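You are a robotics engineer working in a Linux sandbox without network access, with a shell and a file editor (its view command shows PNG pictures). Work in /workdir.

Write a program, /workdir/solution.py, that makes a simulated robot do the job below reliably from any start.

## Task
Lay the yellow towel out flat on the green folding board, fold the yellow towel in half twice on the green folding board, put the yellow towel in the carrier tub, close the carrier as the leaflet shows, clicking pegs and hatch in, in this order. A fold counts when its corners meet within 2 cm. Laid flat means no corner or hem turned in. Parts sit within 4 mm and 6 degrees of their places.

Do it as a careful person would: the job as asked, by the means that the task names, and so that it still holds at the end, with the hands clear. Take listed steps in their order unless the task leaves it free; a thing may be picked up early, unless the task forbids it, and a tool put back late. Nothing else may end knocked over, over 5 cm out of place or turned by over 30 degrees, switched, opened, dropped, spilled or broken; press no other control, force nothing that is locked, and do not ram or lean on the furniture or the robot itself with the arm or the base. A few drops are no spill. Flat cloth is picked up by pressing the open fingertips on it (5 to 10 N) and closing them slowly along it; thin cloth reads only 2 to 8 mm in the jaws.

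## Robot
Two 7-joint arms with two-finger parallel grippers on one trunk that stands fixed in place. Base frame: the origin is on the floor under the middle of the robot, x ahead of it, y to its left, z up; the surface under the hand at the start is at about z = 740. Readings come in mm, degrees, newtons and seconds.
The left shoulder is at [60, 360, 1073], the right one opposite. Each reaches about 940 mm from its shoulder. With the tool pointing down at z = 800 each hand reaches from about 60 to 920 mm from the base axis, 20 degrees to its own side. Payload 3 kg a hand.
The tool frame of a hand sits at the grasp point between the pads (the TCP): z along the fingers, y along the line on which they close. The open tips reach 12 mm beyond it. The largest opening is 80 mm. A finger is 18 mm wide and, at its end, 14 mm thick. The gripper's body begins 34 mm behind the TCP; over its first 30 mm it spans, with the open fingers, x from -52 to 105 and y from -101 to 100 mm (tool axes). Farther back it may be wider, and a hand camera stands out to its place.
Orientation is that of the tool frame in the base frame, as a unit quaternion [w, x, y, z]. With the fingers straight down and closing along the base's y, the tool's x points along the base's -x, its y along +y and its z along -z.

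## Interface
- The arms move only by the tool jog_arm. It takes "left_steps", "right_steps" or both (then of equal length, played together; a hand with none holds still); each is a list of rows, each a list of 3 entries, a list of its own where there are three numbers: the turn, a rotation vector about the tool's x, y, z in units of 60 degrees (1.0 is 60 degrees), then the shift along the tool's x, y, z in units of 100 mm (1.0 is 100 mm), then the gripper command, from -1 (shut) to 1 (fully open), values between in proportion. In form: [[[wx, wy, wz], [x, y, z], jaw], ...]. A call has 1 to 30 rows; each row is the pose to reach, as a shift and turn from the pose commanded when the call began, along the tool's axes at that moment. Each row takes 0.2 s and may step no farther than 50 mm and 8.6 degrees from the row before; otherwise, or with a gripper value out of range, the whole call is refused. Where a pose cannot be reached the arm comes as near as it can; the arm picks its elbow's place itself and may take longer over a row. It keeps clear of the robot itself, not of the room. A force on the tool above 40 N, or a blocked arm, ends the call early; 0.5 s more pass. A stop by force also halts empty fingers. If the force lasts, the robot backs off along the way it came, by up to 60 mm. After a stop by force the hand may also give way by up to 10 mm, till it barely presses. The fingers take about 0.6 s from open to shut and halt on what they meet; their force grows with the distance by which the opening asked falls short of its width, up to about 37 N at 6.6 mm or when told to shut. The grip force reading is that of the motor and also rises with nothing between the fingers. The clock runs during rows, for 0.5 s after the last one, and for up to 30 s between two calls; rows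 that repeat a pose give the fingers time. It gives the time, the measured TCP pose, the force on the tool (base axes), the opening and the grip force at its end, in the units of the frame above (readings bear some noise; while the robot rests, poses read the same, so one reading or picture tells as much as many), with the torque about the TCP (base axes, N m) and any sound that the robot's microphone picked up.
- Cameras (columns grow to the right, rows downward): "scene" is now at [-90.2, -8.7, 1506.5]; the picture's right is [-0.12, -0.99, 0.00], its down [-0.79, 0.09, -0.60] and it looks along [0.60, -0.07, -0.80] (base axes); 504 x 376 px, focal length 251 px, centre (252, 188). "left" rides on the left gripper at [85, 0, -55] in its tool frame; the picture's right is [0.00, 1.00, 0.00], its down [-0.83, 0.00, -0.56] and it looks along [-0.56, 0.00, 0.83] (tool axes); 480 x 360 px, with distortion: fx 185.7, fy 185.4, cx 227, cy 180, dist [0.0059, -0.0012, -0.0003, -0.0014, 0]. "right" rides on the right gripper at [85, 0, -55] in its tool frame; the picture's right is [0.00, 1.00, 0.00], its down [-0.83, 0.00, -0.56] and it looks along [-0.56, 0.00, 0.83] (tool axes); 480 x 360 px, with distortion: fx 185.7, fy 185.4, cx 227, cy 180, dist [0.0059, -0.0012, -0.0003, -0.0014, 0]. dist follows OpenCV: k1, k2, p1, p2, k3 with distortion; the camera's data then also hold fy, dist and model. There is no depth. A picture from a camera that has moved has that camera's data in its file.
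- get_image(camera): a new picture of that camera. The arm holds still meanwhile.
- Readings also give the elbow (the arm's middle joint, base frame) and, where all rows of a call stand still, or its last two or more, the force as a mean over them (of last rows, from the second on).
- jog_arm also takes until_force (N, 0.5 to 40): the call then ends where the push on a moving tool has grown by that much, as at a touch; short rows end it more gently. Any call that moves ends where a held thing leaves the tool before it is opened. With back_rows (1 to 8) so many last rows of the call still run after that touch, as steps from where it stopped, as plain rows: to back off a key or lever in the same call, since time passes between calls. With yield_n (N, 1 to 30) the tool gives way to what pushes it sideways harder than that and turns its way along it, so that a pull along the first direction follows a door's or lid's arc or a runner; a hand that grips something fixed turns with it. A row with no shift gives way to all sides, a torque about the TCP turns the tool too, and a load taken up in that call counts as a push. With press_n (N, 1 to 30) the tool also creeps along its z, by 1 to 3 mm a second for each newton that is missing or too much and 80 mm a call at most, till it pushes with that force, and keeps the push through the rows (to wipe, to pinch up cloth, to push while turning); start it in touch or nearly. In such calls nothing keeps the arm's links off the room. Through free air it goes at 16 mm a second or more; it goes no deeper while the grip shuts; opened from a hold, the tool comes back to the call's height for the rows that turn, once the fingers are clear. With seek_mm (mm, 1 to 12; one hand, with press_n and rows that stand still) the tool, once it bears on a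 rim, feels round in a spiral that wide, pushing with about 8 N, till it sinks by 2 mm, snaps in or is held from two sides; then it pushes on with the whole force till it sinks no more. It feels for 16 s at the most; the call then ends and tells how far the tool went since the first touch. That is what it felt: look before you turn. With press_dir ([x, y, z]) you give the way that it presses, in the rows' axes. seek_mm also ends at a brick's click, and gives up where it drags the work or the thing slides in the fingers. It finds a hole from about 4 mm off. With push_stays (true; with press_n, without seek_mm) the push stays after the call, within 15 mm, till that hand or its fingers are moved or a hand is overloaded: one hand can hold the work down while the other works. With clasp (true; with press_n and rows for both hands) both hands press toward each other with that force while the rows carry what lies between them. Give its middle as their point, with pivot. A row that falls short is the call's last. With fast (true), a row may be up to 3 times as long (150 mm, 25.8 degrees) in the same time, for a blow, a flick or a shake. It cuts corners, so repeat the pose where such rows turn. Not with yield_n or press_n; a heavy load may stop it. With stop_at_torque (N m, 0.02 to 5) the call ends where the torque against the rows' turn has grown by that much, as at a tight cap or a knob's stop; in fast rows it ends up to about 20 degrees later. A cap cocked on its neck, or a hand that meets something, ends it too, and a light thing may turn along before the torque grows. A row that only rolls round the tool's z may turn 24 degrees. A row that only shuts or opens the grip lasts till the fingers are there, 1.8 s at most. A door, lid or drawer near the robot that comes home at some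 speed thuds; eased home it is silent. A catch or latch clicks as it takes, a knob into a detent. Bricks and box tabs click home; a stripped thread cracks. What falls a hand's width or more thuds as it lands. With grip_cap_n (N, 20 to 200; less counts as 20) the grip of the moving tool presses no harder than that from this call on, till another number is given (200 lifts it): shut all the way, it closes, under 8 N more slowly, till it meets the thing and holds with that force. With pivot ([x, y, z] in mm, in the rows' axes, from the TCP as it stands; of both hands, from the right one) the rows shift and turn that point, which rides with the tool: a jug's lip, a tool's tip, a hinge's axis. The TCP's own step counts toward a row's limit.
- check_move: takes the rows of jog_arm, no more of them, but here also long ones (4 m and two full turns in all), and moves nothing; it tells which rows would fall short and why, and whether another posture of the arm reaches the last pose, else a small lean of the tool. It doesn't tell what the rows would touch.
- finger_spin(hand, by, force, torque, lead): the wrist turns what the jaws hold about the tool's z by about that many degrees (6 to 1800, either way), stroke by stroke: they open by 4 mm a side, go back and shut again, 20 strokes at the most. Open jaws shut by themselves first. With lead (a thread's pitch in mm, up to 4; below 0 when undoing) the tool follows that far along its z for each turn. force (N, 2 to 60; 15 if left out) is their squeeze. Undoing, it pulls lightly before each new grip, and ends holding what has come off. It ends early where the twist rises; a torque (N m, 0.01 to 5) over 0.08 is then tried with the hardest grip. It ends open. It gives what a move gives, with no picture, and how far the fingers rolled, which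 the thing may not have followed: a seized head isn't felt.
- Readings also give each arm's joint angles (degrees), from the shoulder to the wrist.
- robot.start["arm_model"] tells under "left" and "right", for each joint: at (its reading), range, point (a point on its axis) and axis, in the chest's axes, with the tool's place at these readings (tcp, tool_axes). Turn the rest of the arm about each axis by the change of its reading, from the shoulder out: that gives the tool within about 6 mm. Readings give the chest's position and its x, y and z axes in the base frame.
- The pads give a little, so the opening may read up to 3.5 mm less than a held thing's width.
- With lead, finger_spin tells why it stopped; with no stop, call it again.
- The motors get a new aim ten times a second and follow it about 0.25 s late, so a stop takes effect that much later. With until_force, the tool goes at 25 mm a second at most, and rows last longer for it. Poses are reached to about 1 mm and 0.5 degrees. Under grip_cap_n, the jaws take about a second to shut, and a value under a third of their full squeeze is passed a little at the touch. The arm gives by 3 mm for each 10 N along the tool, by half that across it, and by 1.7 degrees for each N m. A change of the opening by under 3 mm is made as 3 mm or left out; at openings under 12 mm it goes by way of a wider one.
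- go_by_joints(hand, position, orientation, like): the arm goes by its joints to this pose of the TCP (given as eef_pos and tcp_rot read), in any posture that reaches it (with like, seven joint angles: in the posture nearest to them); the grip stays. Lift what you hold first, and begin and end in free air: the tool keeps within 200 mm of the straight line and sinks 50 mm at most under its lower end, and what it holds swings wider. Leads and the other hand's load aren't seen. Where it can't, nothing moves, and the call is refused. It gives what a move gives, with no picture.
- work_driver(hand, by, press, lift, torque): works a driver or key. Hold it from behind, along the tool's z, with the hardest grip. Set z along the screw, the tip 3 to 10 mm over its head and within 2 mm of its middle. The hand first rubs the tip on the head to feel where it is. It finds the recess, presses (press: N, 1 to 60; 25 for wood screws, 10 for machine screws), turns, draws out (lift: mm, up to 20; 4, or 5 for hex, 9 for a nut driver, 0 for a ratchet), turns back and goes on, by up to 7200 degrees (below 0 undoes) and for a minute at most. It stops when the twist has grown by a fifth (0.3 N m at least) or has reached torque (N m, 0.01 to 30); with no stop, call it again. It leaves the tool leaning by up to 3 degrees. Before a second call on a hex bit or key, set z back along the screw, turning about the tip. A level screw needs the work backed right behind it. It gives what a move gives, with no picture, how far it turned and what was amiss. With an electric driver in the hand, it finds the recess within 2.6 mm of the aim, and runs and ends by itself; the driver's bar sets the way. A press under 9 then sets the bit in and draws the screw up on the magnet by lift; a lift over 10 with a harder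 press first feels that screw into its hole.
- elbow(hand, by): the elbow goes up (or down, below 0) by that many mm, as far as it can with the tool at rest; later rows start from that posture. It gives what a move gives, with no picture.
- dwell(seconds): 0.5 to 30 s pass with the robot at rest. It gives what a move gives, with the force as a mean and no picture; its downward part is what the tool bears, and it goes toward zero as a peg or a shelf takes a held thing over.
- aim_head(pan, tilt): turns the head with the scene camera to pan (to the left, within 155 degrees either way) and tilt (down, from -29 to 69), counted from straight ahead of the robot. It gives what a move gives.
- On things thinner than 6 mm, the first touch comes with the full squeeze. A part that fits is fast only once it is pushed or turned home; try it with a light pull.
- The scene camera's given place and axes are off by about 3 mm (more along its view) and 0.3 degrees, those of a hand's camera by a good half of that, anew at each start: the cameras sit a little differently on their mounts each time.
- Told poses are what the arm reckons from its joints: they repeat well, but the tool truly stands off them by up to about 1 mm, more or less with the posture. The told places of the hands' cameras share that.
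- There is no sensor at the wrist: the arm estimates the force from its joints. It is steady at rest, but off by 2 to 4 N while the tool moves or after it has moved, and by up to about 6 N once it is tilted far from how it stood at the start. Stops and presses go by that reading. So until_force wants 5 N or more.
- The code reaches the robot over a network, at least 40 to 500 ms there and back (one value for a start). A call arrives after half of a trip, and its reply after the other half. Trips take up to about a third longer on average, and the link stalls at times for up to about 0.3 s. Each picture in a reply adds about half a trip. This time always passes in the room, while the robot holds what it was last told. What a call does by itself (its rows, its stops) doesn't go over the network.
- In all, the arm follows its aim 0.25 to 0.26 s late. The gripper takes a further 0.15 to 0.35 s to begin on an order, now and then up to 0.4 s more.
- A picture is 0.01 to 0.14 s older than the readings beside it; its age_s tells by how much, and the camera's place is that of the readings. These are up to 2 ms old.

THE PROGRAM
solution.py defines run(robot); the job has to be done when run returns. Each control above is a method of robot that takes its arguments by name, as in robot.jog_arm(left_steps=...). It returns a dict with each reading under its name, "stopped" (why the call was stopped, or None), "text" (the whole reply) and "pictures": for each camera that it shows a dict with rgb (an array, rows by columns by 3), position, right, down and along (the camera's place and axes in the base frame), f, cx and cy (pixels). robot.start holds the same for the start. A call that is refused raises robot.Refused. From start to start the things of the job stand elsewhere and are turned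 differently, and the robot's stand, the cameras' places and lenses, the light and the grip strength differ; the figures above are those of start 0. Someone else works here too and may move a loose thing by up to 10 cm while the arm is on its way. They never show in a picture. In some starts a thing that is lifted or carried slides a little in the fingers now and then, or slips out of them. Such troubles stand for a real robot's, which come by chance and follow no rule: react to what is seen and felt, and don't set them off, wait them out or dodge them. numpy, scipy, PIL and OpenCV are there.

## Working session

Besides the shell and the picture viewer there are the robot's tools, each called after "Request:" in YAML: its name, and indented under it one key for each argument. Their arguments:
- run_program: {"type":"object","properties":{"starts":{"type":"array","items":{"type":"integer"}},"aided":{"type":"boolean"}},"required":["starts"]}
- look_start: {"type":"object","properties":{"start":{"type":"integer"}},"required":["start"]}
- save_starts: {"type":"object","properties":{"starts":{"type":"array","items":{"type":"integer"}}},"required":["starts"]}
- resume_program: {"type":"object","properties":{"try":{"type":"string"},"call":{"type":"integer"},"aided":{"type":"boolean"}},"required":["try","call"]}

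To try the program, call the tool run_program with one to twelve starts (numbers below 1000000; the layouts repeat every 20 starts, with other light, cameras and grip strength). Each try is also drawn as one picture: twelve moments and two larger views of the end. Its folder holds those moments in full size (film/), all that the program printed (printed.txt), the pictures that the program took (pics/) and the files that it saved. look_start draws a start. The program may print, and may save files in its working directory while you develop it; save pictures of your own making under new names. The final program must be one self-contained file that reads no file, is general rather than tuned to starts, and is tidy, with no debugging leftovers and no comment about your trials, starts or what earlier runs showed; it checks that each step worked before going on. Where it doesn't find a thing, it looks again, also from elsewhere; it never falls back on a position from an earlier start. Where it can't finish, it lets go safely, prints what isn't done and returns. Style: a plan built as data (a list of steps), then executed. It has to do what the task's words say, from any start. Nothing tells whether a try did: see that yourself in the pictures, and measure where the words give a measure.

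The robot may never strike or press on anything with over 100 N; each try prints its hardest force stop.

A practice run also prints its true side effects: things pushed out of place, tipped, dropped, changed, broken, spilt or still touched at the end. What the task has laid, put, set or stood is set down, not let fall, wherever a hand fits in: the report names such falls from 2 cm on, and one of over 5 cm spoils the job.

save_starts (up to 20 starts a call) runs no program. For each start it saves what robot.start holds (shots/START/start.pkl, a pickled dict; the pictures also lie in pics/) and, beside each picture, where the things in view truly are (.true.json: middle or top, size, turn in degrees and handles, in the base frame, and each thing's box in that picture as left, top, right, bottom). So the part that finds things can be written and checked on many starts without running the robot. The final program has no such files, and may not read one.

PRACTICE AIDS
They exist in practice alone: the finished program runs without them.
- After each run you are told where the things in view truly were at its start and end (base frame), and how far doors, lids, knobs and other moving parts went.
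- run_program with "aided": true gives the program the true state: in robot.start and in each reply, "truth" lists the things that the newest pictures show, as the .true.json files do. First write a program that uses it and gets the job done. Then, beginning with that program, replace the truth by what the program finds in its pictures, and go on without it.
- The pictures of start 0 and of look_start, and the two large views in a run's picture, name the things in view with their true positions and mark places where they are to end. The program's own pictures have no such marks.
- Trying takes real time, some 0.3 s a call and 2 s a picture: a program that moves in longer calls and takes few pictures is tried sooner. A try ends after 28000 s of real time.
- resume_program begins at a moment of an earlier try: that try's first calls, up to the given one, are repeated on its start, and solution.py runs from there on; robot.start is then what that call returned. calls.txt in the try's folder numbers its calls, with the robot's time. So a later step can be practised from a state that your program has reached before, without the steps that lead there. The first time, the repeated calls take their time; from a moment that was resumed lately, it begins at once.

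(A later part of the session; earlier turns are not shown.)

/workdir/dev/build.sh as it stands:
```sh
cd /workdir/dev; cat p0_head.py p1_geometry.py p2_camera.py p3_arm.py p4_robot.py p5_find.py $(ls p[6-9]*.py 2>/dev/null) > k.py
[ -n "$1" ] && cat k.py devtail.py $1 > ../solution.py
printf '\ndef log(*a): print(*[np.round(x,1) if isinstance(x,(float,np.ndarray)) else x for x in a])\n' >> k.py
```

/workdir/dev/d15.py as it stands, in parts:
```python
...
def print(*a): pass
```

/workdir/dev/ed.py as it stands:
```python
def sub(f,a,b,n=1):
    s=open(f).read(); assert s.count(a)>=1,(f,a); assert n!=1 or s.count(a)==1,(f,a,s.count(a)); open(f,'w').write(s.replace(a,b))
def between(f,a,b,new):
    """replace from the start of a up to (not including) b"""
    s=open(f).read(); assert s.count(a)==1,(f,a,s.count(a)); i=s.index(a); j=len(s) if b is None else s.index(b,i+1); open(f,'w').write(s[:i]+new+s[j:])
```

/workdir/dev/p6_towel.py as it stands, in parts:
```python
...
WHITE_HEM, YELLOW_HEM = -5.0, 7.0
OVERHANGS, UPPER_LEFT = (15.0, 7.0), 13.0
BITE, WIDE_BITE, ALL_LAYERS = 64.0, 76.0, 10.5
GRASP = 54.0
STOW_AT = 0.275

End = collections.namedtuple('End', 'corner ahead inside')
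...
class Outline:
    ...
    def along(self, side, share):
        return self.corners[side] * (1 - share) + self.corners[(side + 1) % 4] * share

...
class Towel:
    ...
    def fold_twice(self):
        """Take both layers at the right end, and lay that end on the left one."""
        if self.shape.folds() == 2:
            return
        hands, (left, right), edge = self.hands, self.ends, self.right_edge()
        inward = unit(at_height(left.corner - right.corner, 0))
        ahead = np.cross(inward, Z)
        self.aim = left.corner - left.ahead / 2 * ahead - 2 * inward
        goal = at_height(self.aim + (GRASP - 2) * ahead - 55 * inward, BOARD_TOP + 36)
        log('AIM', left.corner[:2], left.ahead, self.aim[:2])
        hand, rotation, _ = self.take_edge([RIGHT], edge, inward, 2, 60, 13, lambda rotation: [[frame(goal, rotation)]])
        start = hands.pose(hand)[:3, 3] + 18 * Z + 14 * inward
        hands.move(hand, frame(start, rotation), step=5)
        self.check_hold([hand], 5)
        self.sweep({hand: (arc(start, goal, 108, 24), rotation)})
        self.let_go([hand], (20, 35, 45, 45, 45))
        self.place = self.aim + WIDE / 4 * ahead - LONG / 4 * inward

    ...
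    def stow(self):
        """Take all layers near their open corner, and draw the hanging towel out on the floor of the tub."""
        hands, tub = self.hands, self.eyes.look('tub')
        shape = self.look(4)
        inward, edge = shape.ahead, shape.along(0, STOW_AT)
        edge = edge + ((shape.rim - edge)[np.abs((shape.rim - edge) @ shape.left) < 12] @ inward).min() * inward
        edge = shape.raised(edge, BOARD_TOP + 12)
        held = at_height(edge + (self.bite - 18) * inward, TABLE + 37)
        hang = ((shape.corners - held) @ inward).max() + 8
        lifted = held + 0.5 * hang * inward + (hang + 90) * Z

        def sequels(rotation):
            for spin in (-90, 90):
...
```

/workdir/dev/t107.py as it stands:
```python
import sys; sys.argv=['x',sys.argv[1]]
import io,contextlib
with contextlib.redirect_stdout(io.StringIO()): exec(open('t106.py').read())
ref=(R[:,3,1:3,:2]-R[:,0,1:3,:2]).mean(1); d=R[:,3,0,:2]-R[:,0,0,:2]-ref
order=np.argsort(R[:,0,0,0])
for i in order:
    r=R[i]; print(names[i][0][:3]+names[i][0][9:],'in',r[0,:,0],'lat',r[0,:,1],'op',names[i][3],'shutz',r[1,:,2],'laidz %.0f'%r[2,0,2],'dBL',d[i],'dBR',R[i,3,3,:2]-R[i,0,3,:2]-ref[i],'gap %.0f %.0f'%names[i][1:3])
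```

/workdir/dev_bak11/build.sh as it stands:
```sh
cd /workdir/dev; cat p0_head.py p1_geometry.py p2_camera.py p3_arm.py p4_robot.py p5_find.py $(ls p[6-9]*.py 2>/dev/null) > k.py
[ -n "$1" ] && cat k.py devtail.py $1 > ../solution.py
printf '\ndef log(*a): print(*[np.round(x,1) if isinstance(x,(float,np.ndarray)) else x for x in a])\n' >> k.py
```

Request:
run_program:
  starts: [247,252,265,271,284,289,263,266,268,270,274,277]
  aided: true

```text
start 247: the program ran to its end; ended at 415 s after 188 calls; force stops 0; side effects: none; picture: runs/079_start247/film.png
truly, at the start (base frame, mm): yellow towel middle [544.0, 105.0, 764.0], its own corners [[680.0, -28.0, 759.0], [665.0, 276.0, 759.0], [504.0, 137.0, 764.0], [422.0, -29.0, 759.0]], 77% lying open; green folding board top [526.0, 98.0, 756.0], turned 89.0 degrees; carrier tub top [548.0, 428.0, 744.0], turned -90.0 degrees; carrier cover middle [616.0, -346.0, 795.0], turned -83.0 degrees; drinking bottle middle [783.0, 76.0, 757.0], turned -34.0 degrees; cover peg middle [781.0, 198.0, 750.0], turned -135.0 degrees; cover peg middle [772.0, 418.0, 750.0], turned 138.0 degrees; feeding hatch middle [764.0, -99.0, 776.0], turned 103.0 degrees; carrier tub middle [548.0, 428.0, 771.0], turned -90.0 degrees; green folding board middle [526.0, 98.0, 748.0], turned -91.0 degrees
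truly, at the end (base frame, mm): yellow towel middle [549.0, 429.0, 760.0], its own corners [[608.0, 507.0, 763.0], [606.0, 509.0, 747.0], [618.0, 513.0, 754.0], [624.0, 502.0, 758.0]], 25% lying open; green folding board top [526.0, 98.0, 756.0], turned 89.0 degrees; carrier tub top [548.0, 428.0, 744.0], turned -90.0 degrees; carrier cover middle [616.0, -346.0, 795.0], turned -83.0 degrees; drinking bottle middle [783.0, 76.0, 757.0], turned -34.0 degrees; cover peg middle [772.0, 418.0, 750.0], turned 138.0 degrees; feeding hatch middle [764.0, -99.0, 776.0], turned 103.0 degrees; carrier tub middle [548.0, 428.0, 771.0], turned -90.0 degrees; peg block middle [735.0, 313.0, 751.0], turned -90.0 degrees; green folding board middle [526.0, 98.0, 748.0], turned -91.0 degrees; leaflet middle [920.0, 111.0, 873.0], turned -91.0 degrees
0 steps left

start 252: the program ran to its end; ended at 463 s after 206 calls; force stops 1, the hardest at 40 N; side effects: none; picture: runs/079_start252/film.png
truly, at the start (base frame, mm): yellow towel middle [594.0, 55.0, 764.0], its own corners [[730.0, -78.0, 759.0], [715.0, 227.0, 759.0], [554.0, 87.0, 764.0], [472.0, -79.0, 759.0]], 77% lying open; green folding board top [569.0, 47.0, 756.0], turned 90.0 degrees; carrier tub top [598.0, 378.0, 744.0], turned -90.0 degrees; carrier cover middle [594.0, -311.0, 795.0], turned -88.0 degrees; drinking bottle middle [766.0, 85.0, 757.0], turned -18.0 degrees; cover peg middle [833.0, 81.0, 750.0], turned 85.0 degrees; cover peg middle [849.0, 354.0, 750.0], turned 71.0 degrees; feeding hatch middle [807.0, -169.0, 776.0], turned 90.0 degrees; carrier tub middle [598.0, 378.0, 771.0], turned -90.0 degrees; green folding board middle [569.0, 47.0, 748.0], turned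 -90.0 degrees; bottle block middle [807.0, -136.0, 757.0], turned -90.0 degrees; peg block middle [785.0, 263.0, 751.0], turned -90.0 degrees
truly, at the end (base frame, mm): yellow towel middle [596.0, 376.0, 761.0], its own corners [[663.0, 453.0, 763.0], [656.0, 451.0, 747.0], [666.0, 452.0, 751.0], [669.0, 452.0, 757.0]], 24% lying open; green folding board top [569.0, 47.0, 756.0], turned 90.0 degrees; carrier tub top [598.0, 378.0, 744.0], turned -90.0 degrees; carrier cover middle [594.0, -311.0, 795.0], turned -88.0 degrees; drinking bottle middle [766.0, 85.0, 757.0], turned -18.0 degrees; cover peg middle [833.0, 81.0, 750.0], turned 85.0 degrees; cover peg middle [849.0, 354.0, 750.0], turned 71.0 degrees; feeding hatch middle [807.0, -169.0, 776.0], turned 90.0 degrees; carrier tub middle [598.0, 378.0, 771.0], turned -90.0 degrees; peg block middle [785.0, 263.0, 751.0], turned -90.0 degrees; green folding board middle [569.0, 47.0, 748.0], turned -90.0 degrees; leaflet middle [968.0, 54.0, 873.0], turned -93.0 degrees
0 steps left

start 265: the program ran to its end; ended at 477 s after 186 calls; force stops 0; side effects: none; picture: runs/079_start265/film.png
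truly, at the start (base frame, mm): yellow towel middle [594.0, 105.0, 764.0], its own corners [[730.0, -28.0, 759.0], [715.0, 277.0, 759.0], [554.0, 137.0, 764.0], [472.0, -29.0, 759.0]], 77% lying open; green folding board top [588.0, 98.0, 756.0], turned 90.0 degrees; carrier tub top [598.0, 428.0, 744.0], turned -90.0 degrees; carrier cover middle [615.0, -294.0, 795.0], turned 4.0 degrees; drinking bottle middle [777.0, 82.0, 757.0], turned -165.0 degrees; cover peg middle [819.0, 425.0, 750.0], turned -57.0 degrees; cover peg middle [803.0, -1.0, 750.0], turned -20.0 degrees; feeding hatch middle [790.0, -156.0, 776.0], turned 92.0 degrees; carrier tub middle [598.0, 428.0, 771.0], turned -90.0 degrees; bottle block middle [789.0, -123.0, 757.0], turned -88.0 degrees; green folding board middle [588.0, 98.0, 748.0], turned -90.0 degrees
truly, at the end (base frame, mm): yellow towel middle [597.0, 424.0, 760.0], its own corners [[654.0, 510.0, 761.0], [652.0, 501.0, 747.0], [661.0, 502.0, 752.0], [668.0, 506.0, 756.0]], 25% lying open; green folding board top [588.0, 98.0, 756.0], turned 90.0 degrees; carrier tub top [598.0, 428.0, 744.0], turned -90.0 degrees; carrier cover middle [615.0, -294.0, 795.0], turned 4.0 degrees; drinking bottle middle [777.0, 82.0, 757.0], turned -165.0 degrees; cover peg middle [819.0, 425.0, 750.0], turned -57.0 degrees; feeding hatch middle [790.0, -156.0, 776.0], turned 92.0 degrees; carrier tub middle [598.0, 428.0, 771.0], turned -90.0 degrees; peg block middle [785.0, 313.0, 751.0], turned -90.0 degrees; green folding board middle [588.0, 98.0, 748.0], turned -90.0 degrees
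0 steps left

start 271: the program ran to its end; ended at 399 s after 191 calls; force stops 0; side effects: none; picture: runs/079_start271/film.png
truly, at the start (base frame, mm): yellow towel middle [488.0, -14.0, 764.0], its own corners [[620.0, -151.0, 759.0], [613.0, 154.0, 759.0], [448.0, 19.0, 764.0], [362.0, -145.0, 759.0]], 78% lying open; green folding board top [488.0, -2.0, 756.0], turned 90.0 degrees; carrier tub top [498.0, 328.0, 744.0], turned -90.0 degrees; carrier cover middle [498.0, -337.0, 795.0], turned -90.0 degrees; drinking bottle middle [781.0, -301.0, 757.0], turned 166.0 degrees; cover peg middle [702.0, 113.0, 750.0], turned 134.0 degrees; cover peg middle [690.0, 29.0, 750.0], turned -80.0 degrees; feeding hatch middle [685.0, -250.0, 776.0], turned 90.0 degrees; carrier tub middle [498.0, 328.0, 771.0], turned -90.0 degrees; bottle block middle [685.0, -217.0, 757.0], turned -90.0 degrees; peg block middle [685.0, 213.0, 751.0], turned -90.0 degrees; green folding board middle [488.0, -2.0, 748.0], turned -90.0 degrees; leaflet middle [847.0, 24.0, 873.0], turned -90.0 degrees
truly, at the end (base frame, mm): yellow towel middle [501.0, 326.0, 762.0], its own corners [[559.0, 404.0, 761.0], [553.0, 405.0, 747.0], [569.0, 401.0, 751.0], [570.0, 397.0, 757.0]], 23% lying open; green folding board top [488.0, -2.0, 756.0], turned 90.0 degrees; carrier tub top [498.0, 328.0, 744.0], turned -90.0 degrees; carrier cover middle [526.0, -408.0, 795.0], turned -90.0 degrees; drinking bottle middle [781.0, -301.0, 757.0], turned 166.0 degrees; cover peg middle [690.0, 29.0, 750.0], turned -80.0 degrees; feeding hatch middle [685.0, -250.0, 776.0], turned 90.0 degrees; carrier tub middle [498.0, 328.0, 771.0], turned -90.0 degrees; peg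 block middle [685.0, 213.0, 751.0], turned -90.0 degrees; green folding board middle [488.0, -2.0, 748.0], turned -90.0 degrees; leaflet middle [847.0, 24.0, 873.0], turned -90.0 degrees
0 steps left

start 284: the program ran to its end; ended at 381 s after 185 calls; force stops 0; side effects: none; picture: runs/079_start284/film.png
truly, at the start (base frame, mm): yellow towel middle [529.0, -53.0, 764.0], its own corners [[666.0, -185.0, 759.0], [649.0, 119.0, 759.0], [489.0, -21.0, 764.0], [408.0, -188.0, 759.0]], 78% lying open; green folding board top [525.0, -53.0, 756.0], turned 92.0 degrees; carrier tub top [548.0, 278.0, 744.0], turned -90.0 degrees; carrier cover middle [505.0, -449.0, 795.0], turned 102.0 degrees; drinking bottle middle [767.0, -143.0, 757.0], turned 58.0 degrees; cover peg middle [756.0, 49.0, 750.0], turned 151.0 degrees; cover peg middle [740.0, -12.0, 750.0], turned -149.0 degrees; feeding hatch middle [751.0, -320.0, 776.0], turned 94.0 degrees; carrier tub middle [548.0, 278.0, 771.0], turned -90.0 degrees; peg block middle [735.0, 163.0, 751.0], turned -90.0 degrees; bottle block middle [748.0, -287.0, 757.0], turned -86.0 degrees; green folding board middle [525.0, -53.0, 748.0], turned -88.0 degrees; leaflet middle [913.0, -80.0, 873.0], turned -92.0 degrees
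truly, at the end (base frame, mm): yellow towel middle [551.0, 277.0, 762.0], its own corners [[613.0, 353.0, 763.0], [607.0, 352.0, 747.0], [620.0, 353.0, 750.0], [620.0, 352.0, 756.0]], 24% lying open; green folding board top [526.0, -53.0, 756.0], turned 92.0 degrees; carrier tub top [548.0, 278.0, 744.0], turned -90.0 degrees; carrier cover middle [505.0, -449.0, 795.0], turned 102.0 degrees; drinking bottle middle [767.0, -143.0, 757.0], turned 58.0 degrees; cover peg middle [756.0, 49.0, 750.0], turned 151.0 degrees; cover peg middle [740.0, -12.0, 750.0], turned -149.0 degrees; feeding hatch middle [751.0, -320.0, 776.0], turned 94.0 degrees; carrier tub middle [548.0, 278.0, 771.0], turned -90.0 degrees; peg block middle [735.0, 163.0, 751.0], turned -90.0 degrees; green folding board middle [526.0, -53.0, 748.0], turned -88.0 degrees
truly, parts that move: door lever turns from 0 (shut) to 40 (open) degrees: -0 at the start, -0 to -0 on the way, -0 at the end
0 steps left

start 289: the program ran to its end; ended at 396 s after 173 calls; force stops 0; side effects: none; picture: runs/079_start289/film.png
truly, at the start (base frame, mm): yellow towel middle [433.0, -56.0, 764.0], its own corners [[570.0, -188.0, 759.0], [553.0, 116.0, 759.0], [393.0, -24.0, 764.0], [312.0, -191.0, 759.0]], 77% lying open; green folding board top [434.0, -47.0, 756.0], turned 89.0 degrees; carrier tub top [448.0, 278.0, 744.0], turned -90.0 degrees; carrier cover middle [445.0, -463.0, 795.0], turned -88.0 degrees; drinking bottle middle [634.0, -127.0, 757.0], turned 137.0 degrees; cover peg middle [639.0, -18.0, 750.0], turned 143.0 degrees; cover peg middle [668.0, 57.0, 750.0], turned -6.0 degrees; feeding hatch middle [638.0, -294.0, 776.0], turned 92.0 degrees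; bottle block middle [636.0, -261.0, 757.0], turned -88.0 degrees; peg block middle [635.0, 163.0, 751.0], turned -90.0 degrees; carrier tub middle [448.0, 278.0, 771.0], turned -90.0 degrees; leaflet middle [819.0, -80.0, 873.0], turned -90.0 degrees; green folding board middle [434.0, -47.0, 748.0], turned -91.0 degrees
truly, at the end (base frame, mm): yellow towel middle [448.0, 278.0, 760.0], its own corners [[514.0, 353.0, 764.0], [507.0, 356.0, 747.0], [514.0, 359.0, 752.0], [521.0, 352.0, 758.0]], 24% lying open; green folding board top [434.0, -47.0, 756.0], turned 89.0 degrees; carrier tub top [448.0, 278.0, 744.0], turned -90.0 degrees; carrier cover middle [445.0, -463.0, 795.0], turned -88.0 degrees; drinking bottle middle [634.0, -127.0, 757.0], turned 137.0 degrees; cover peg middle [639.0, -18.0, 750.0], turned 143.0 degrees; feeding hatch middle [638.0, -294.0, 776.0], turned 92.0 degrees; carrier tub middle [448.0, 278.0, 771.0], turned -90.0 degrees; peg block middle [635.0, 163.0, 751.0], turned -90.0 degrees; green folding board middle [434.0, -47.0, 748.0], turned -91.0 degrees
truly, parts that move: door lever turns from 0 (shut) to 40 (open) degrees: -0 at the start, -0 to -0 on the way, -0 at the end
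0 steps left

start 263: the program ran to its end; ended at 343 s after 158 calls; force stops 0; side effects: none; picture: runs/079_start263/film.png
truly, at the start (base frame, mm): yellow towel middle [494.0, -95.0, 764.0], its own corners [[630.0, -228.0, 758.0], [615.0, 76.0, 759.0], [454.0, -63.0, 764.0], [372.0, -229.0, 759.0]], 77% lying open; green folding board top [470.0, -97.0, 756.0], turned 89.0 degrees; carrier tub top [498.0, 228.0, 744.0], turned -90.0 degrees; carrier cover middle [474.0, -508.0, 795.0], turned -167.0 degrees; drinking bottle middle [687.0, -255.0, 790.0], turned -97.0 degrees; cover peg middle [694.0, 270.0, 750.0], turned 6.0 degrees; cover peg middle [772.0, 200.0, 750.0], turned 0.0 degrees; feeding hatch middle [679.0, -325.0, 776.0], turned 83.0 degrees; carrier tub middle [498.0, 228.0, 771.0], turned -90.0 degrees; peg block middle [685.0, 113.0, 751.0], turned -90.0 degrees; bottle block middle [683.0, -293.0, 757.0], turned -97.0 degrees; green folding board middle [470.0, -97.0, 748.0], turned -91.0 degrees; leaflet middle [847.0, -102.0, 873.0], turned -87.0 degrees
truly, at the end (base frame, mm): yellow towel middle [500.0, 228.0, 762.0], its own corners [[567.0, 300.0, 774.0], [555.0, 295.0, 747.0], [563.0, 311.0, 760.0], [570.0, 304.0, 768.0]], 24% lying open; green folding board top [470.0, -97.0, 756.0], turned 89.0 degrees; carrier tub top [498.0, 228.0, 744.0], turned -90.0 degrees; carrier cover middle [474.0, -508.0, 795.0], turned -167.0 degrees; drinking bottle middle [687.0, -255.0, 790.0], turned -97.0 degrees; cover peg middle [694.0, 270.0, 750.0], turned 6.0 degrees; cover peg middle [772.0, 200.0, 750.0], turned 0.0 degrees; feeding hatch middle [679.0, -325.0, 776.0], turned 83.0 degrees; carrier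 tub middle [498.0, 228.0, 771.0], turned -90.0 degrees; peg block middle [685.0, 113.0, 751.0], turned -90.0 degrees; green folding board middle [470.0, -97.0, 748.0], turned -91.0 degrees; leaflet middle [847.0, -102.0, 873.0], turned -87.0 degrees
truly, parts that move: door lever turns from 0 (shut) to 40 (open) degrees: -0 at the start, -0 to -0 on the way, -0 at the end
0 steps left

start 266: the program ran to its end; ended at 334 s after 164 calls; force stops 0; side effects: none; picture: runs/079_start266/film.png
truly, at the start (base frame, mm): yellow towel middle [537.0, -95.0, 764.0], its own corners [[665.0, -235.0, 759.0], [666.0, 70.0, 759.0], [498.0, -61.0, 764.0], [408.0, -223.0, 759.0]], 76% lying open; green folding board top [538.0, -102.0, 756.0], turned 90.0 degrees; carrier tub top [548.0, 228.0, 744.0], turned -90.0 degrees; carrier cover middle [553.0, -538.0, 795.0], turned -176.0 degrees; drinking bottle middle [743.0, 16.0, 757.0], turned 135.0 degrees; cover peg middle [774.0, 192.0, 750.0], turned 43.0 degrees; cover peg middle [741.0, -111.0, 750.0], turned -50.0 degrees; feeding hatch middle [751.0, -357.0, 776.0], turned 93.0 degrees; carrier tub middle [548.0, 228.0, 771.0], turned -90.0 degrees; bottle block middle [750.0, -324.0, 757.0], turned -87.0 degrees; green folding board middle [538.0, -102.0, 748.0], turned -90.0 degrees; peg block middle [735.0, 113.0, 751.0], turned -90.0 degrees
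truly, at the end (base frame, mm): yellow towel middle [543.0, 219.0, 761.0], its own corners [[612.0, 295.0, 768.0], [607.0, 292.0, 747.0], [621.0, 290.0, 752.0], [618.0, 293.0, 757.0]], 24% lying open; green folding board top [538.0, -102.0, 756.0], turned 90.0 degrees; carrier tub top [548.0, 228.0, 744.0], turned -90.0 degrees; carrier cover middle [553.0, -538.0, 795.0], turned -176.0 degrees; drinking bottle middle [743.0, 16.0, 757.0], turned 135.0 degrees; cover peg middle [774.0, 192.0, 750.0], turned 43.0 degrees; cover peg middle [741.0, -111.0, 750.0], turned -50.0 degrees; feeding hatch middle [751.0, -357.0, 776.0], turned 93.0 degrees; carrier tub middle [548.0, 228.0, 771.0], turned -90.0 degrees; peg block middle [735.0, 113.0, 751.0], turned -90.0 degrees; green folding board middle [538.0, -102.0, 748.0], turned -90.0 degrees; leaflet middle [921.0, -74.0, 873.0], turned -87.0 degrees
truly, parts that move: door lever turns from 0 (shut) to 40 (open) degrees: -0 at the start, -0 to -0 on the way, -0 at the end
0 steps left

start 268: the program ran to its end; ended at 409 s after 181 calls; force stops 0; side effects: none; picture: runs/079_start268/film.png
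truly, at the start (base frame, mm): yellow towel middle [435.0, 110.0, 764.0], its own corners [[575.0, -19.0, 759.0], [550.0, 285.0, 759.0], [394.0, 141.0, 764.0], [317.0, -28.0, 759.0]], 77% lying open; green folding board top [438.0, 98.0, 756.0], turned 90.0 degrees; carrier tub top [448.0, 428.0, 744.0], turned -90.0 degrees; carrier cover middle [437.0, -243.0, 795.0], turned -91.0 degrees; drinking bottle middle [635.0, -87.0, 790.0], turned -90.0 degrees; cover peg middle [703.0, 370.0, 750.0], turned -170.0 degrees; cover peg middle [649.0, 187.0, 750.0], turned -170.0 degrees; feeding hatch middle [635.0, -158.0, 776.0], turned 90.0 degrees; bottle block middle [635.0, -125.0, 757.0], turned -90.0 degrees; leaflet middle [802.0, 29.0, 873.0], turned -95.0 degrees; carrier tub middle [448.0, 428.0, 771.0], turned -90.0 degrees; peg block middle [635.0, 313.0, 751.0], turned -90.0 degrees; green folding board middle [438.0, 98.0, 748.0], turned -90.0 degrees
truly, at the end (base frame, mm): yellow towel middle [448.0, 421.0, 758.0], its own corners [[503.0, 503.0, 766.0], [504.0, 502.0, 747.0], [513.0, 505.0, 752.0], [516.0, 505.0, 758.0]], 26% lying open; green folding board top [438.0, 98.0, 756.0], turned 90.0 degrees; carrier tub top [448.0, 428.0, 744.0], turned -90.0 degrees; carrier cover middle [434.0, -333.0, 795.0], turned -91.0 degrees; drinking bottle middle [635.0, -87.0, 790.0], turned -90.0 degrees; cover peg middle [703.0, 370.0, 750.0], turned -170.0 degrees; cover peg middle [649.0, 187.0, 750.0], turned -170.0 degrees; feeding hatch middle [635.0, -158.0, 776.0], turned 90.0 degrees; carrier tub middle [448.0, 428.0, 771.0], turned -90.0 degrees; peg block middle [635.0, 313.0, 751.0], turned -90.0 degrees; green folding board middle [438.0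, 98.0, 748.0], turned -90.0 degrees
Could not make room for the second fold: the cover has moved.
0 steps left

start 270: the program ran to its end; ended at 378 s after 181 calls; force stops 0; side effects: none; picture: runs/079_start270/film.png
truly, at the start (base frame, mm): yellow towel middle [485.0, -55.0, 764.0], its own corners [[613.0, -196.0, 759.0], [615.0, 109.0, 759.0], [446.0, -21.0, 764.0], [355.0, -182.0, 759.0]], 76% lying open; green folding board top [481.0, -53.0, 756.0], turned 91.0 degrees; carrier tub top [498.0, 278.0, 744.0], turned -90.0 degrees; carrier cover middle [502.0, -449.0, 795.0], turned -174.0 degrees; drinking bottle middle [690.0, -158.0, 757.0], turned 116.0 degrees; cover peg middle [694.0, -33.0, 750.0], turned -150.0 degrees; cover peg middle [767.0, 145.0, 750.0], turned 22.0 degrees; feeding hatch middle [700.0, -315.0, 776.0], turned 87.0 degrees; carrier tub middle [498.0, 278.0, 771.0], turned -90.0 degrees; bottle block middle [701.0, -282.0, 757.0], turned -93.0 degrees; peg block middle [685.0, 163.0, 751.0], turned -90.0 degrees; green folding board middle [481.0, -53.0, 748.0], turned -89.0 degrees; leaflet middle [866.0, -141.0, 873.0], turned -94.0 degrees
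truly, at the end (base frame, mm): yellow towel middle [494.0, 272.0, 762.0], its own corners [[556.0, 352.0, 764.0], [549.0, 350.0, 747.0], [566.0, 350.0, 751.0], [560.0, 353.0, 757.0]], 24% lying open; green folding board top [481.0, -53.0, 756.0], turned 91.0 degrees; carrier tub top [498.0, 278.0, 744.0], turned -90.0 degrees; carrier cover middle [502.0, -449.0, 795.0], turned -174.0 degrees; drinking bottle middle [690.0, -158.0, 757.0], turned 116.0 degrees; cover peg middle [694.0, -33.0, 750.0], turned -150.0 degrees; cover peg middle [767.0, 145.0, 750.0], turned 22.0 degrees; feeding hatch middle [700.0, -315.0, 776.0], turned 87.0 degrees; carrier tub middle [498.0, 278.0, 771.0], turned -90.0 degrees; peg block middle [685.0, 163.0, 751.0], turned -90.0 degrees; green folding board middle [481.0, -53.0, 748.0], turned -89.0 degrees
truly, parts that move: door lever turns from 0 (shut) to 40 (open) degrees: -0 at the start, -0 to -0 on the way, -0 at the end
0 steps left

start 274: the program ran to its end; ended at 392 s after 188 calls; force stops 0; side effects: none; picture: runs/079_start274/film.png
truly, at the start (base frame, mm): yellow towel middle [542.0, 79.0, 764.0], its own corners [[674.0, -58.0, 759.0], [667.0, 247.0, 759.0], [502.0, 112.0, 764.0], [416.0, -52.0, 759.0]], 77% lying open; green folding board top [538.0, 98.0, 756.0], turned 90.0 degrees; carrier tub top [548.0, 428.0, 744.0], turned -90.0 degrees; carrier cover middle [537.0, -267.0, 795.0], turned -94.0 degrees; drinking bottle middle [741.0, 155.0, 757.0], turned -9.0 degrees; cover peg middle [783.0, 55.0, 750.0], turned 1.0 degrees; cover peg middle [735.0, -28.0, 750.0], turned -106.0 degrees; feeding hatch middle [756.0, -188.0, 776.0], turned 86.0 degrees; bottle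 block middle [759.0, -155.0, 757.0], turned -94.0 degrees; carrier tub middle [548.0, 428.0, 771.0], turned -90.0 degrees; green folding board middle [538.0, 98.0, 748.0], turned -90.0 degrees; peg block middle [735.0, 313.0, 751.0], turned -90.0 degrees; leaflet middle [921.0, 78.0, 873.0], turned -89.0 degrees
truly, at the end (base frame, mm): yellow towel middle [547.0, 423.0, 763.0], its own corners [[609.0, 501.0, 762.0], [602.0, 499.0, 747.0], [613.0, 500.0, 750.0], [613.0, 501.0, 756.0]], 23% lying open; green folding board top [538.0, 98.0, 756.0], turned 90.0 degrees; carrier tub top [548.0, 428.0, 744.0], turned -90.0 degrees; carrier cover middle [537.0, -267.0, 795.0], turned -94.0 degrees; drinking bottle middle [741.0, 155.0, 757.0], turned -9.0 degrees; cover peg middle [783.0, 55.0, 750.0], turned 1.0 degrees; feeding hatch middle [756.0, -188.0, 776.0], turned 86.0 degrees; carrier tub middle [548.0, 428.0, 771.0], turned -90.0 degrees; peg block middle [735.0, 313.0, 751.0], turned -90.0 degrees; green folding board middle [538.0, 98.0, 748.0], turned -90.0 degrees
0 steps left

start 277: the program ran to its end; ended at 438 s after 216 calls; force stops 0; side effects: none; picture: runs/079_start277/film.png
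truly, at the start (base frame, mm): yellow towel middle [432.0, -8.0, 764.0], its own corners [[563.0, -146.0, 759.0], [558.0, 159.0, 759.0], [392.0, 25.0, 764.0], [305.0, -138.0, 759.0]], 77% lying open; green folding board top [419.0, 1.0, 756.0], turned 91.0 degrees; carrier tub top [448.0, 328.0, 744.0], turned -90.0 degrees; carrier cover middle [430.0, -334.0, 795.0], turned -91.0 degrees; drinking bottle middle [728.0, -260.0, 757.0], turned 53.0 degrees; cover peg middle [619.0, -55.0, 750.0], turned 20.0 degrees; cover peg middle [628.0, 2.0, 750.0], turned -57.0 degrees; feeding hatch middle [635.0, -250.0, 776.0], turned 90.0 degrees; peg block middle [635.0, 213.0, 751.0], turned -90.0 degrees; bottle block middle [635.0, -217.0, 757.0], turned -90.0 degrees; carrier tub middle [448.0, 328.0, 771.0], turned -90.0 degrees; leaflet middle [818.0, 33.0, 873.0], turned -88.0 degrees; green folding board middle [419.0, 1.0, 748.0], turned -89.0 degrees
truly, at the end (base frame, mm): yellow towel middle [448.0, 328.0, 760.0], its own corners [[511.0, 406.0, 763.0], [508.0, 401.0, 747.0], [509.0, 410.0, 751.0], [519.0, 407.0, 756.0]], 24% lying open; green folding board top [419.0, 1.0, 756.0], turned 91.0 degrees; carrier tub top [448.0, 328.0, 744.0], turned -90.0 degrees; carrier cover middle [398.0, -381.0, 795.0], turned -91.0 degrees; drinking bottle middle [728.0, -260.0, 757.0], turned 53.0 degrees; cover peg middle [628.0, 2.0, 750.0], turned -57.0 degrees; feeding hatch middle [635.0, -250.0, 776.0], turned 90.0 degrees; carrier tub middle [448.0, 328.0, 771.0], turned -90.0 degrees; peg block middle [635.0, 213.0, 751.0], turned -90.0 degrees; green folding board middle [419.0, 1.0, 748.0], turned -89.0 degrees; leaflet middle [818.0, 33.0, 873.0],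 turned -88.0 degrees
truly, parts that move: door lever turns from 0 (shut) to 40 (open) degrees: -0 at the start, -0 to -0 on the way, -0 at the end
0 steps left
```

```bash
cd /workdir/dev; python3 t106.py 079 | head -7;  python3 t107.py 079; grep -h INTUB ../runs/07[89]*/log.txt | tr '\n' ' '
```

```text
12
before  in [-36. -38. -35. -36.] [2.7, 3.2, 1.1, 1.5] lat [39. 48. 51. 44.] [2.9, 3.9, 1.7, 1.8] z [ 0.  6. 12. 19.]
shut    in [-15. -17. -17.  -8.] [2.7, 1.8, 3.4, 6.3] lat [31. 41. 43. 38.] [3.8, 3.5, 2.1, 1.7] z [ 7. 18. 28. 47.]
laid    in [-21. -15. -13.   3.] [4.3, 4.9, 5.0, 8.9] lat [32. 43. 43. 40.] [5.4, 5.2, 2.7, 3.2] z [36. 48. 58. 74.]
final   in [-53. -55. -54. -55.] [4.4, 5.9, 3.0, 3.1] lat [28. 39. 42. 33.] [2.6, 4.2, 3.3, 4.5] z [ 0.  5. 11. 17.]
rel change in [-0.9, -2.6, -2.4] [3.9, 4.5, 3.5] lat [2.1, 2.1, 1.0] [2.1, 2.7, 3.1]
gap before 12.0 after 15.1 [19. 19. 18. 17. 17. 15. 14. 13. 13. 13. 12. 11.]
079289 in [-41. -44. -36. -38.] lat [40. 45. 50. 43.] op 14.1 shutz [12. 23. 37. 57.] laidz 40 dBL [ 0. -3.] dBR [1. 1.] gap 12 15
079270 in [-41. -40. -35. -37.] lat [37. 50. 48. 42.] op 12.6 shutz [ 4. 28. 33. 51.] laidz 36 dBL [ 5. -2.] dBR [-1. -0.] gap 13 17
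079247 in [-40. -41. -35. -36.] lat [37. 46. 50. 41.] op 13.7 shutz [ 0.  8. 22. 50.] laidz 38 dBL [ 0. -4.] dBR [-1. -7.] gap 13 19
079268 in [-37. -39. -35. -34.] lat [40. 47. 52. 42.] op 13.2 shutz [ 6. 16. 28. 45.] laidz 35 dBL [ 3. -0.] dBR [-1. -4.] gap 12 13
079252 in [-37. -39. -37. -36.] lat [42. 51. 52. 46.] op 11.7 shutz [ 8. 21. 30. 53.] laidz 37 dBL [ 0. -2.] dBR [-3.  1.] gap 10 13
079274 in [-36. -37. -34. -36.] lat [39. 48. 49. 45.] op 12.3 shutz [ 8. 21. 27. 32.] laidz 37 dBL [ 3. -1.] dBR [ 1. -0.] gap 11 11
079266 in [-36. -38. -34. -34.] lat [40. 51. 52. 46.] op 12.2 shutz [10. 30. 36. 56.] laidz 34 dBL [-1. -1.] dBR [-5. -2.] gap 12 14
079265 in [-35. -37. -35. -38.] lat [35. 43. 50. 41.] op 12.2 shutz [ 8. 20. 28. 32.] laidz 33 dBL [ 2. -2.] dBR [-4. -5.] gap 14 17
079263 in [-34. -39. -35. -34.] lat [36. 45. 48. 45.] op 12.2 shutz [ 3. 12. 26. 53.] laidz 30 dBL [ 9. -0.] dBR [4. 3.] gap 13 18
079284 in [-34. -32. -35. -38.] lat [39. 51. 50. 43.] op 11.6 shutz [ 8.  9. 18. 50.] laidz 41 dBL [ 1. -2.] dBR [4. 0.] gap 11 13
079277 in [-34. -41. -35. -34.] lat [40. 41. 51. 43.] op 11.8 shutz [ 6. 11. 27. 55.] laidz 30 dBL [3. 0.] dBR [-1.  0.] gap 11 12
079271 in [-33. -33. -32. -37.] lat [47. 56. 55. 45.] op 12.5 shutz [11. 23. 28. 31.] laidz 38 dBL [-6. -8.] dBR [-1. -1.] gap 11 19
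INTUB [73.5,77.4] INTUB [74.,74.3] INTUB [76.4,79.1] INTUB [76.7,91.4] INTUB [71.3,74.2] INTUB [67.1,96.2] INTUB [67.9,87.7] INTUB [70.6,86.1] INTUB [64.3,73.7] INTUB [70.6,79.8] INTUB [71.,72.7] INTUB [73.4,87.6] INTUB [67.5,82.5] INTUB [71.8,64.5] INTUB [67.4,60.8] INTUB [69.5,63.8] INTUB [69.9,65.2] INTUB [69.8,68.9] INTUB [72.1,73.8] INTUB [66.8,70.] INTUB [71.6,60.] INTUB [65.2,63.4] INTUB [69.9,64.] INTUB [68.8,60.2] INTUB [69.,62.5] 
```

```bash
cd /workdir/dev; cat > t108.py <<'E'
import sys,io,contextlib
def load(p):
    g={}; sys.argv=['x',p]
    with contextlib.redirect_stdout(io.StringIO()): exec(open('t106.py').read(),g)
    return g['R']
import numpy as np
B=np.concatenate([load(p)[:,0,:,:2] for p in ('069','075','078','079')]); B-=B[:,:1]
O=load('06[35678]')[:,0,:,:2]; O-=O[:,:1]
print('before new',B.mean(0).round(1).tolist(),B.std(0).round(1).tolist()); print('before old',O.mean(0).round(1).tolist(),O.std(0).round(1).tolist())
def gap(p): return np.linalg.norm(p[...,:,None,:]-p[...,None,:,:],axis=-1).max((-1,-2))
soft=lambda g:(1/(1+np.exp(-(g-20)/0.8))).mean()*100
for name in ('078','079','07[89]'):
    R=load(name); F=R[:,3,:,:2]; print(name)
    res=[]
    for du in (1,0,-1,-2,-3):
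      for da in (0,-1,-2,-3,-4):
        for dx in (-2,0,2):
          d=np.array([[0,0],[0,du],[dx,da+du],[dx,da]])
          res.append((round(gap(F+d).mean(),1),round(soft(gap(F+d)),1),round(gap(B+d).mean(),1),round(soft(gap(B+d)),1),du,da,dx))
    print(' now',[r for r in res if r[4:]==(0,0,0)]); [print(' ',r) for r in sorted(res)[:5]]
E
python3 t108.py | sed 's/np.float64//g'
```

```text
before new [[0.0, 0.0], [-1.6, 9.0], [2.1, 11.1], [1.1, 5.0]] [[0.0, 0.0], [2.7, 2.6], [2.7, 3.0], [3.8, 2.9]]
before old [[0.0, 0.0], [-1.5, 8.5], [-1.8, 10.0], [-3.2, 2.6]] [[0.0, 0.0], [2.9, 2.8], [3.1, 3.6], [3.2, 3.7]]
078
 now [((15.0), (1.7), (12.2), (0.4), 0, 0, 0)]
  ((12.2), (0.0), (8.8), (0.0), -3, -1, -2)
  ((12.2), (0.0), (9.4), (0.0), -3, 0, -2)
  ((12.3), (0.0), (8.3), (0.0), -3, -2, -2)
  ((12.3), (0.0), (9.1), (0.0), -3, -1, 0)
  ((12.4), (0.0), (8.6), (0.0), -3, -2, 0)
079
 now [((15.1), (4.9), (12.2), (0.4), 0, 0, 0)]
  ((11.2), (0.2), (8.3), (0.0), -3, -4, 0)
  ((11.2), (0.2), (8.3), (0.0), -3, -3, 0)
  ((11.3), (0.2), (8.0), (0.0), -3, -4, -2)
  ((11.3), (0.2), (8.1), (0.0), -3, -3, -2)
  ((11.5), (0.2), (8.3), (0.0), -3, -2, -2)
07[89]
 now [((15.1), (3.3), (12.2), (0.4), 0, 0, 0)]
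  ((11.9), (0.1), (8.1), (0.0), -3, -3, -2)
  ((11.9), (0.1), (8.3), (0.0), -3, -2, -2)
  ((12.0), (0.1), (8.3), (0.0), -3, -3, 0)
  ((12.0), (0.1), (8.6), (0.0), -3, -2, 0)
  ((12.1), (0.1), (8.8), (0.0), -3, -1, -2)
```

```bash
cd /workdir/dev; sed -i 's/\[dx,da+du\],\[dx,da\]/[dx,da],[dx,da+du]/; s/for da in (0,-1,-2,-3,-4)/for da in (0,-1,-2,-3,-4,-5)/' t108.py; python3 t108.py | sed 's/np.float64//g'; diff ../dev_bak9/p6_towel.py p6_towel.py | grep -n "aim\|goal\|miss\|spare" | head
```

```text
before new [[0.0, 0.0], [-1.6, 9.0], [2.1, 11.1], [1.1, 5.0]] [[0.0, 0.0], [2.7, 2.6], [2.7, 3.0], [3.8, 2.9]]
before old [[0.0, 0.0], [-1.5, 8.5], [-1.8, 10.0], [-3.2, 2.6]] [[0.0, 0.0], [2.9, 2.8], [3.1, 3.6], [3.2, 3.7]]
078
 now [((15.0), (1.7), (12.2), (0.4), 0, 0, 0)]
  ((14.9), (0.7), (11.2), (0.2), -1, -1, -2)
  ((14.9), (0.8), (11.4), (0.2), 0, -1, -2)
  ((14.9), (0.9), (11.5), (0.1), 0, -1, 0)
  ((14.9), (1.2), (11.9), (0.5), -1, 0, -2)
  ((15.0), (1.0), (11.4), (0.1), -1, -1, 0)
079
 now [((15.1), (4.9), (12.2), (0.4), 0, 0, 0)]
  ((13.5), (0.9), (10.5), (0.0), -1, -4, 0)
  ((13.5), (0.9), (10.8), (0.0), -1, -5, 0)
  ((13.5), (1.7), (10.6), (0.0), -2, -4, -2)
  ((13.5), (1.7), (10.7), (0.0), -2, -4, 0)
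  ((13.5), (1.7), (11.0), (0.0), -2, -5, 0)
07[89]
 now [((15.1), (3.3), (12.2), (0.4), 0, 0, 0)]
  ((14.5), (1.2), (10.8), (0.1), -1, -2, -2)
  ((14.6), (1.1), (10.9), (0.0), -1, -2, 0)
  ((14.6), (1.2), (11.1), (0.0), 0, -2, 0)
  ((14.6), (1.3), (11.0), (0.1), 0, -2, -2)
  ((14.6), (2.0), (10.6), (0.0), -1, -3, 0)
123:<         goal = at_height(self.aim + (GRASP - 5) * ahead - 55 * inward, BOARD_TOP + 36)
125:>         goal = at_height(self.aim + (GRASP - 2) * ahead - 55 * inward, BOARD_TOP + 36)
```

```bash
cd /workdir/dev; cat > /tmp/e.py <<'E'
from ed import *
sub('p6_towel.py',"STOW_AT = 0.275\n","")
sub('p6_towel.py',"shape.along(0, STOW_AT)","shape.along(0, 0.275)")
sub('p6_towel.py',"(15.0, 7.0), 13.0","(15.0, 7.0), 12.0")
sub('p6_towel.py',"left.ahead / 2 * ahead - 2 * inward","left.ahead / 2 * ahead - 5 * inward")
sub('p6_towel.py',"(GRASP - 2) * ahead","(GRASP - 3) * ahead")
E
PYTHONPATH=. python3 /tmp/e.py; sh build.sh; python3 strip.py; diff ../final_v2.py ../solution.py
```

```text
lines 2099 long 0 max 120
1114c1114
< OVERHANGS, UPPER_LEFT = (15.0, 7.0), 13.0
---
> OVERHANGS, UPPER_LEFT = (15.0, 7.0), 12.0
1520,1521c1520,1521
<         self.aim = left.corner - left.ahead / 2 * ahead - 2 * inward
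<         goal = at_height(self.aim + (GRASP - 2) * ahead - 55 * inward, BOARD_TOP + 36)
---
>         self.aim = left.corner - left.ahead / 2 * ahead - 5 * inward
>         goal = at_height(self.aim + (GRASP - 3) * ahead - 55 * inward, BOARD_TOP + 36)
1556c1556
<         inward, edge = shape.ahead, shape.along(0, 0.28)
---
>         inward, edge = shape.ahead, shape.along(0, 0.275)
1567c1567
<                 end = at_height(middle - 21 * quarter @ inward, held[2])
---
>                 end = at_height(middle - 21 * quarter @ inward, held[2] + 16)
1570c1570
<                 yield [frame(lifted, rotation), frame(top + 60 * Z, turned), frame(end + 50 * Z, turned)]
---
>                 yield [frame(lifted, rotation), frame(top + 60 * Z, turned), frame(end + 34 * Z, turned)]
1576c1576
<         lifted, top, end = (shifted(pose, -lift * Z) for pose, lift in zip(course, (0, 60, 50)))
---
>         lifted, top, end = (shifted(pose, -lift * Z) for pose, lift in zip(course, (0, 60, 34)))
1594c1594
<         """Open the jaws with the inner finger holding the stack down, so that the gathered edges fall outward."""
---
>         """Open only the outer finger, with room under the gathered edges, so that they unfurl outward."""
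1596d1595
<         hands.jaws([hand], *[0] * 6, press_n=5)
1599c1598
<         hands.follow({hand: [(shifted(pose, out * (opening - shut) / 2), opening) for opening in openings]}, press_n=5)
---
>         hands.follow({hand: [(shifted(pose, out * (opening - shut) / 2), opening) for opening in openings]})
```

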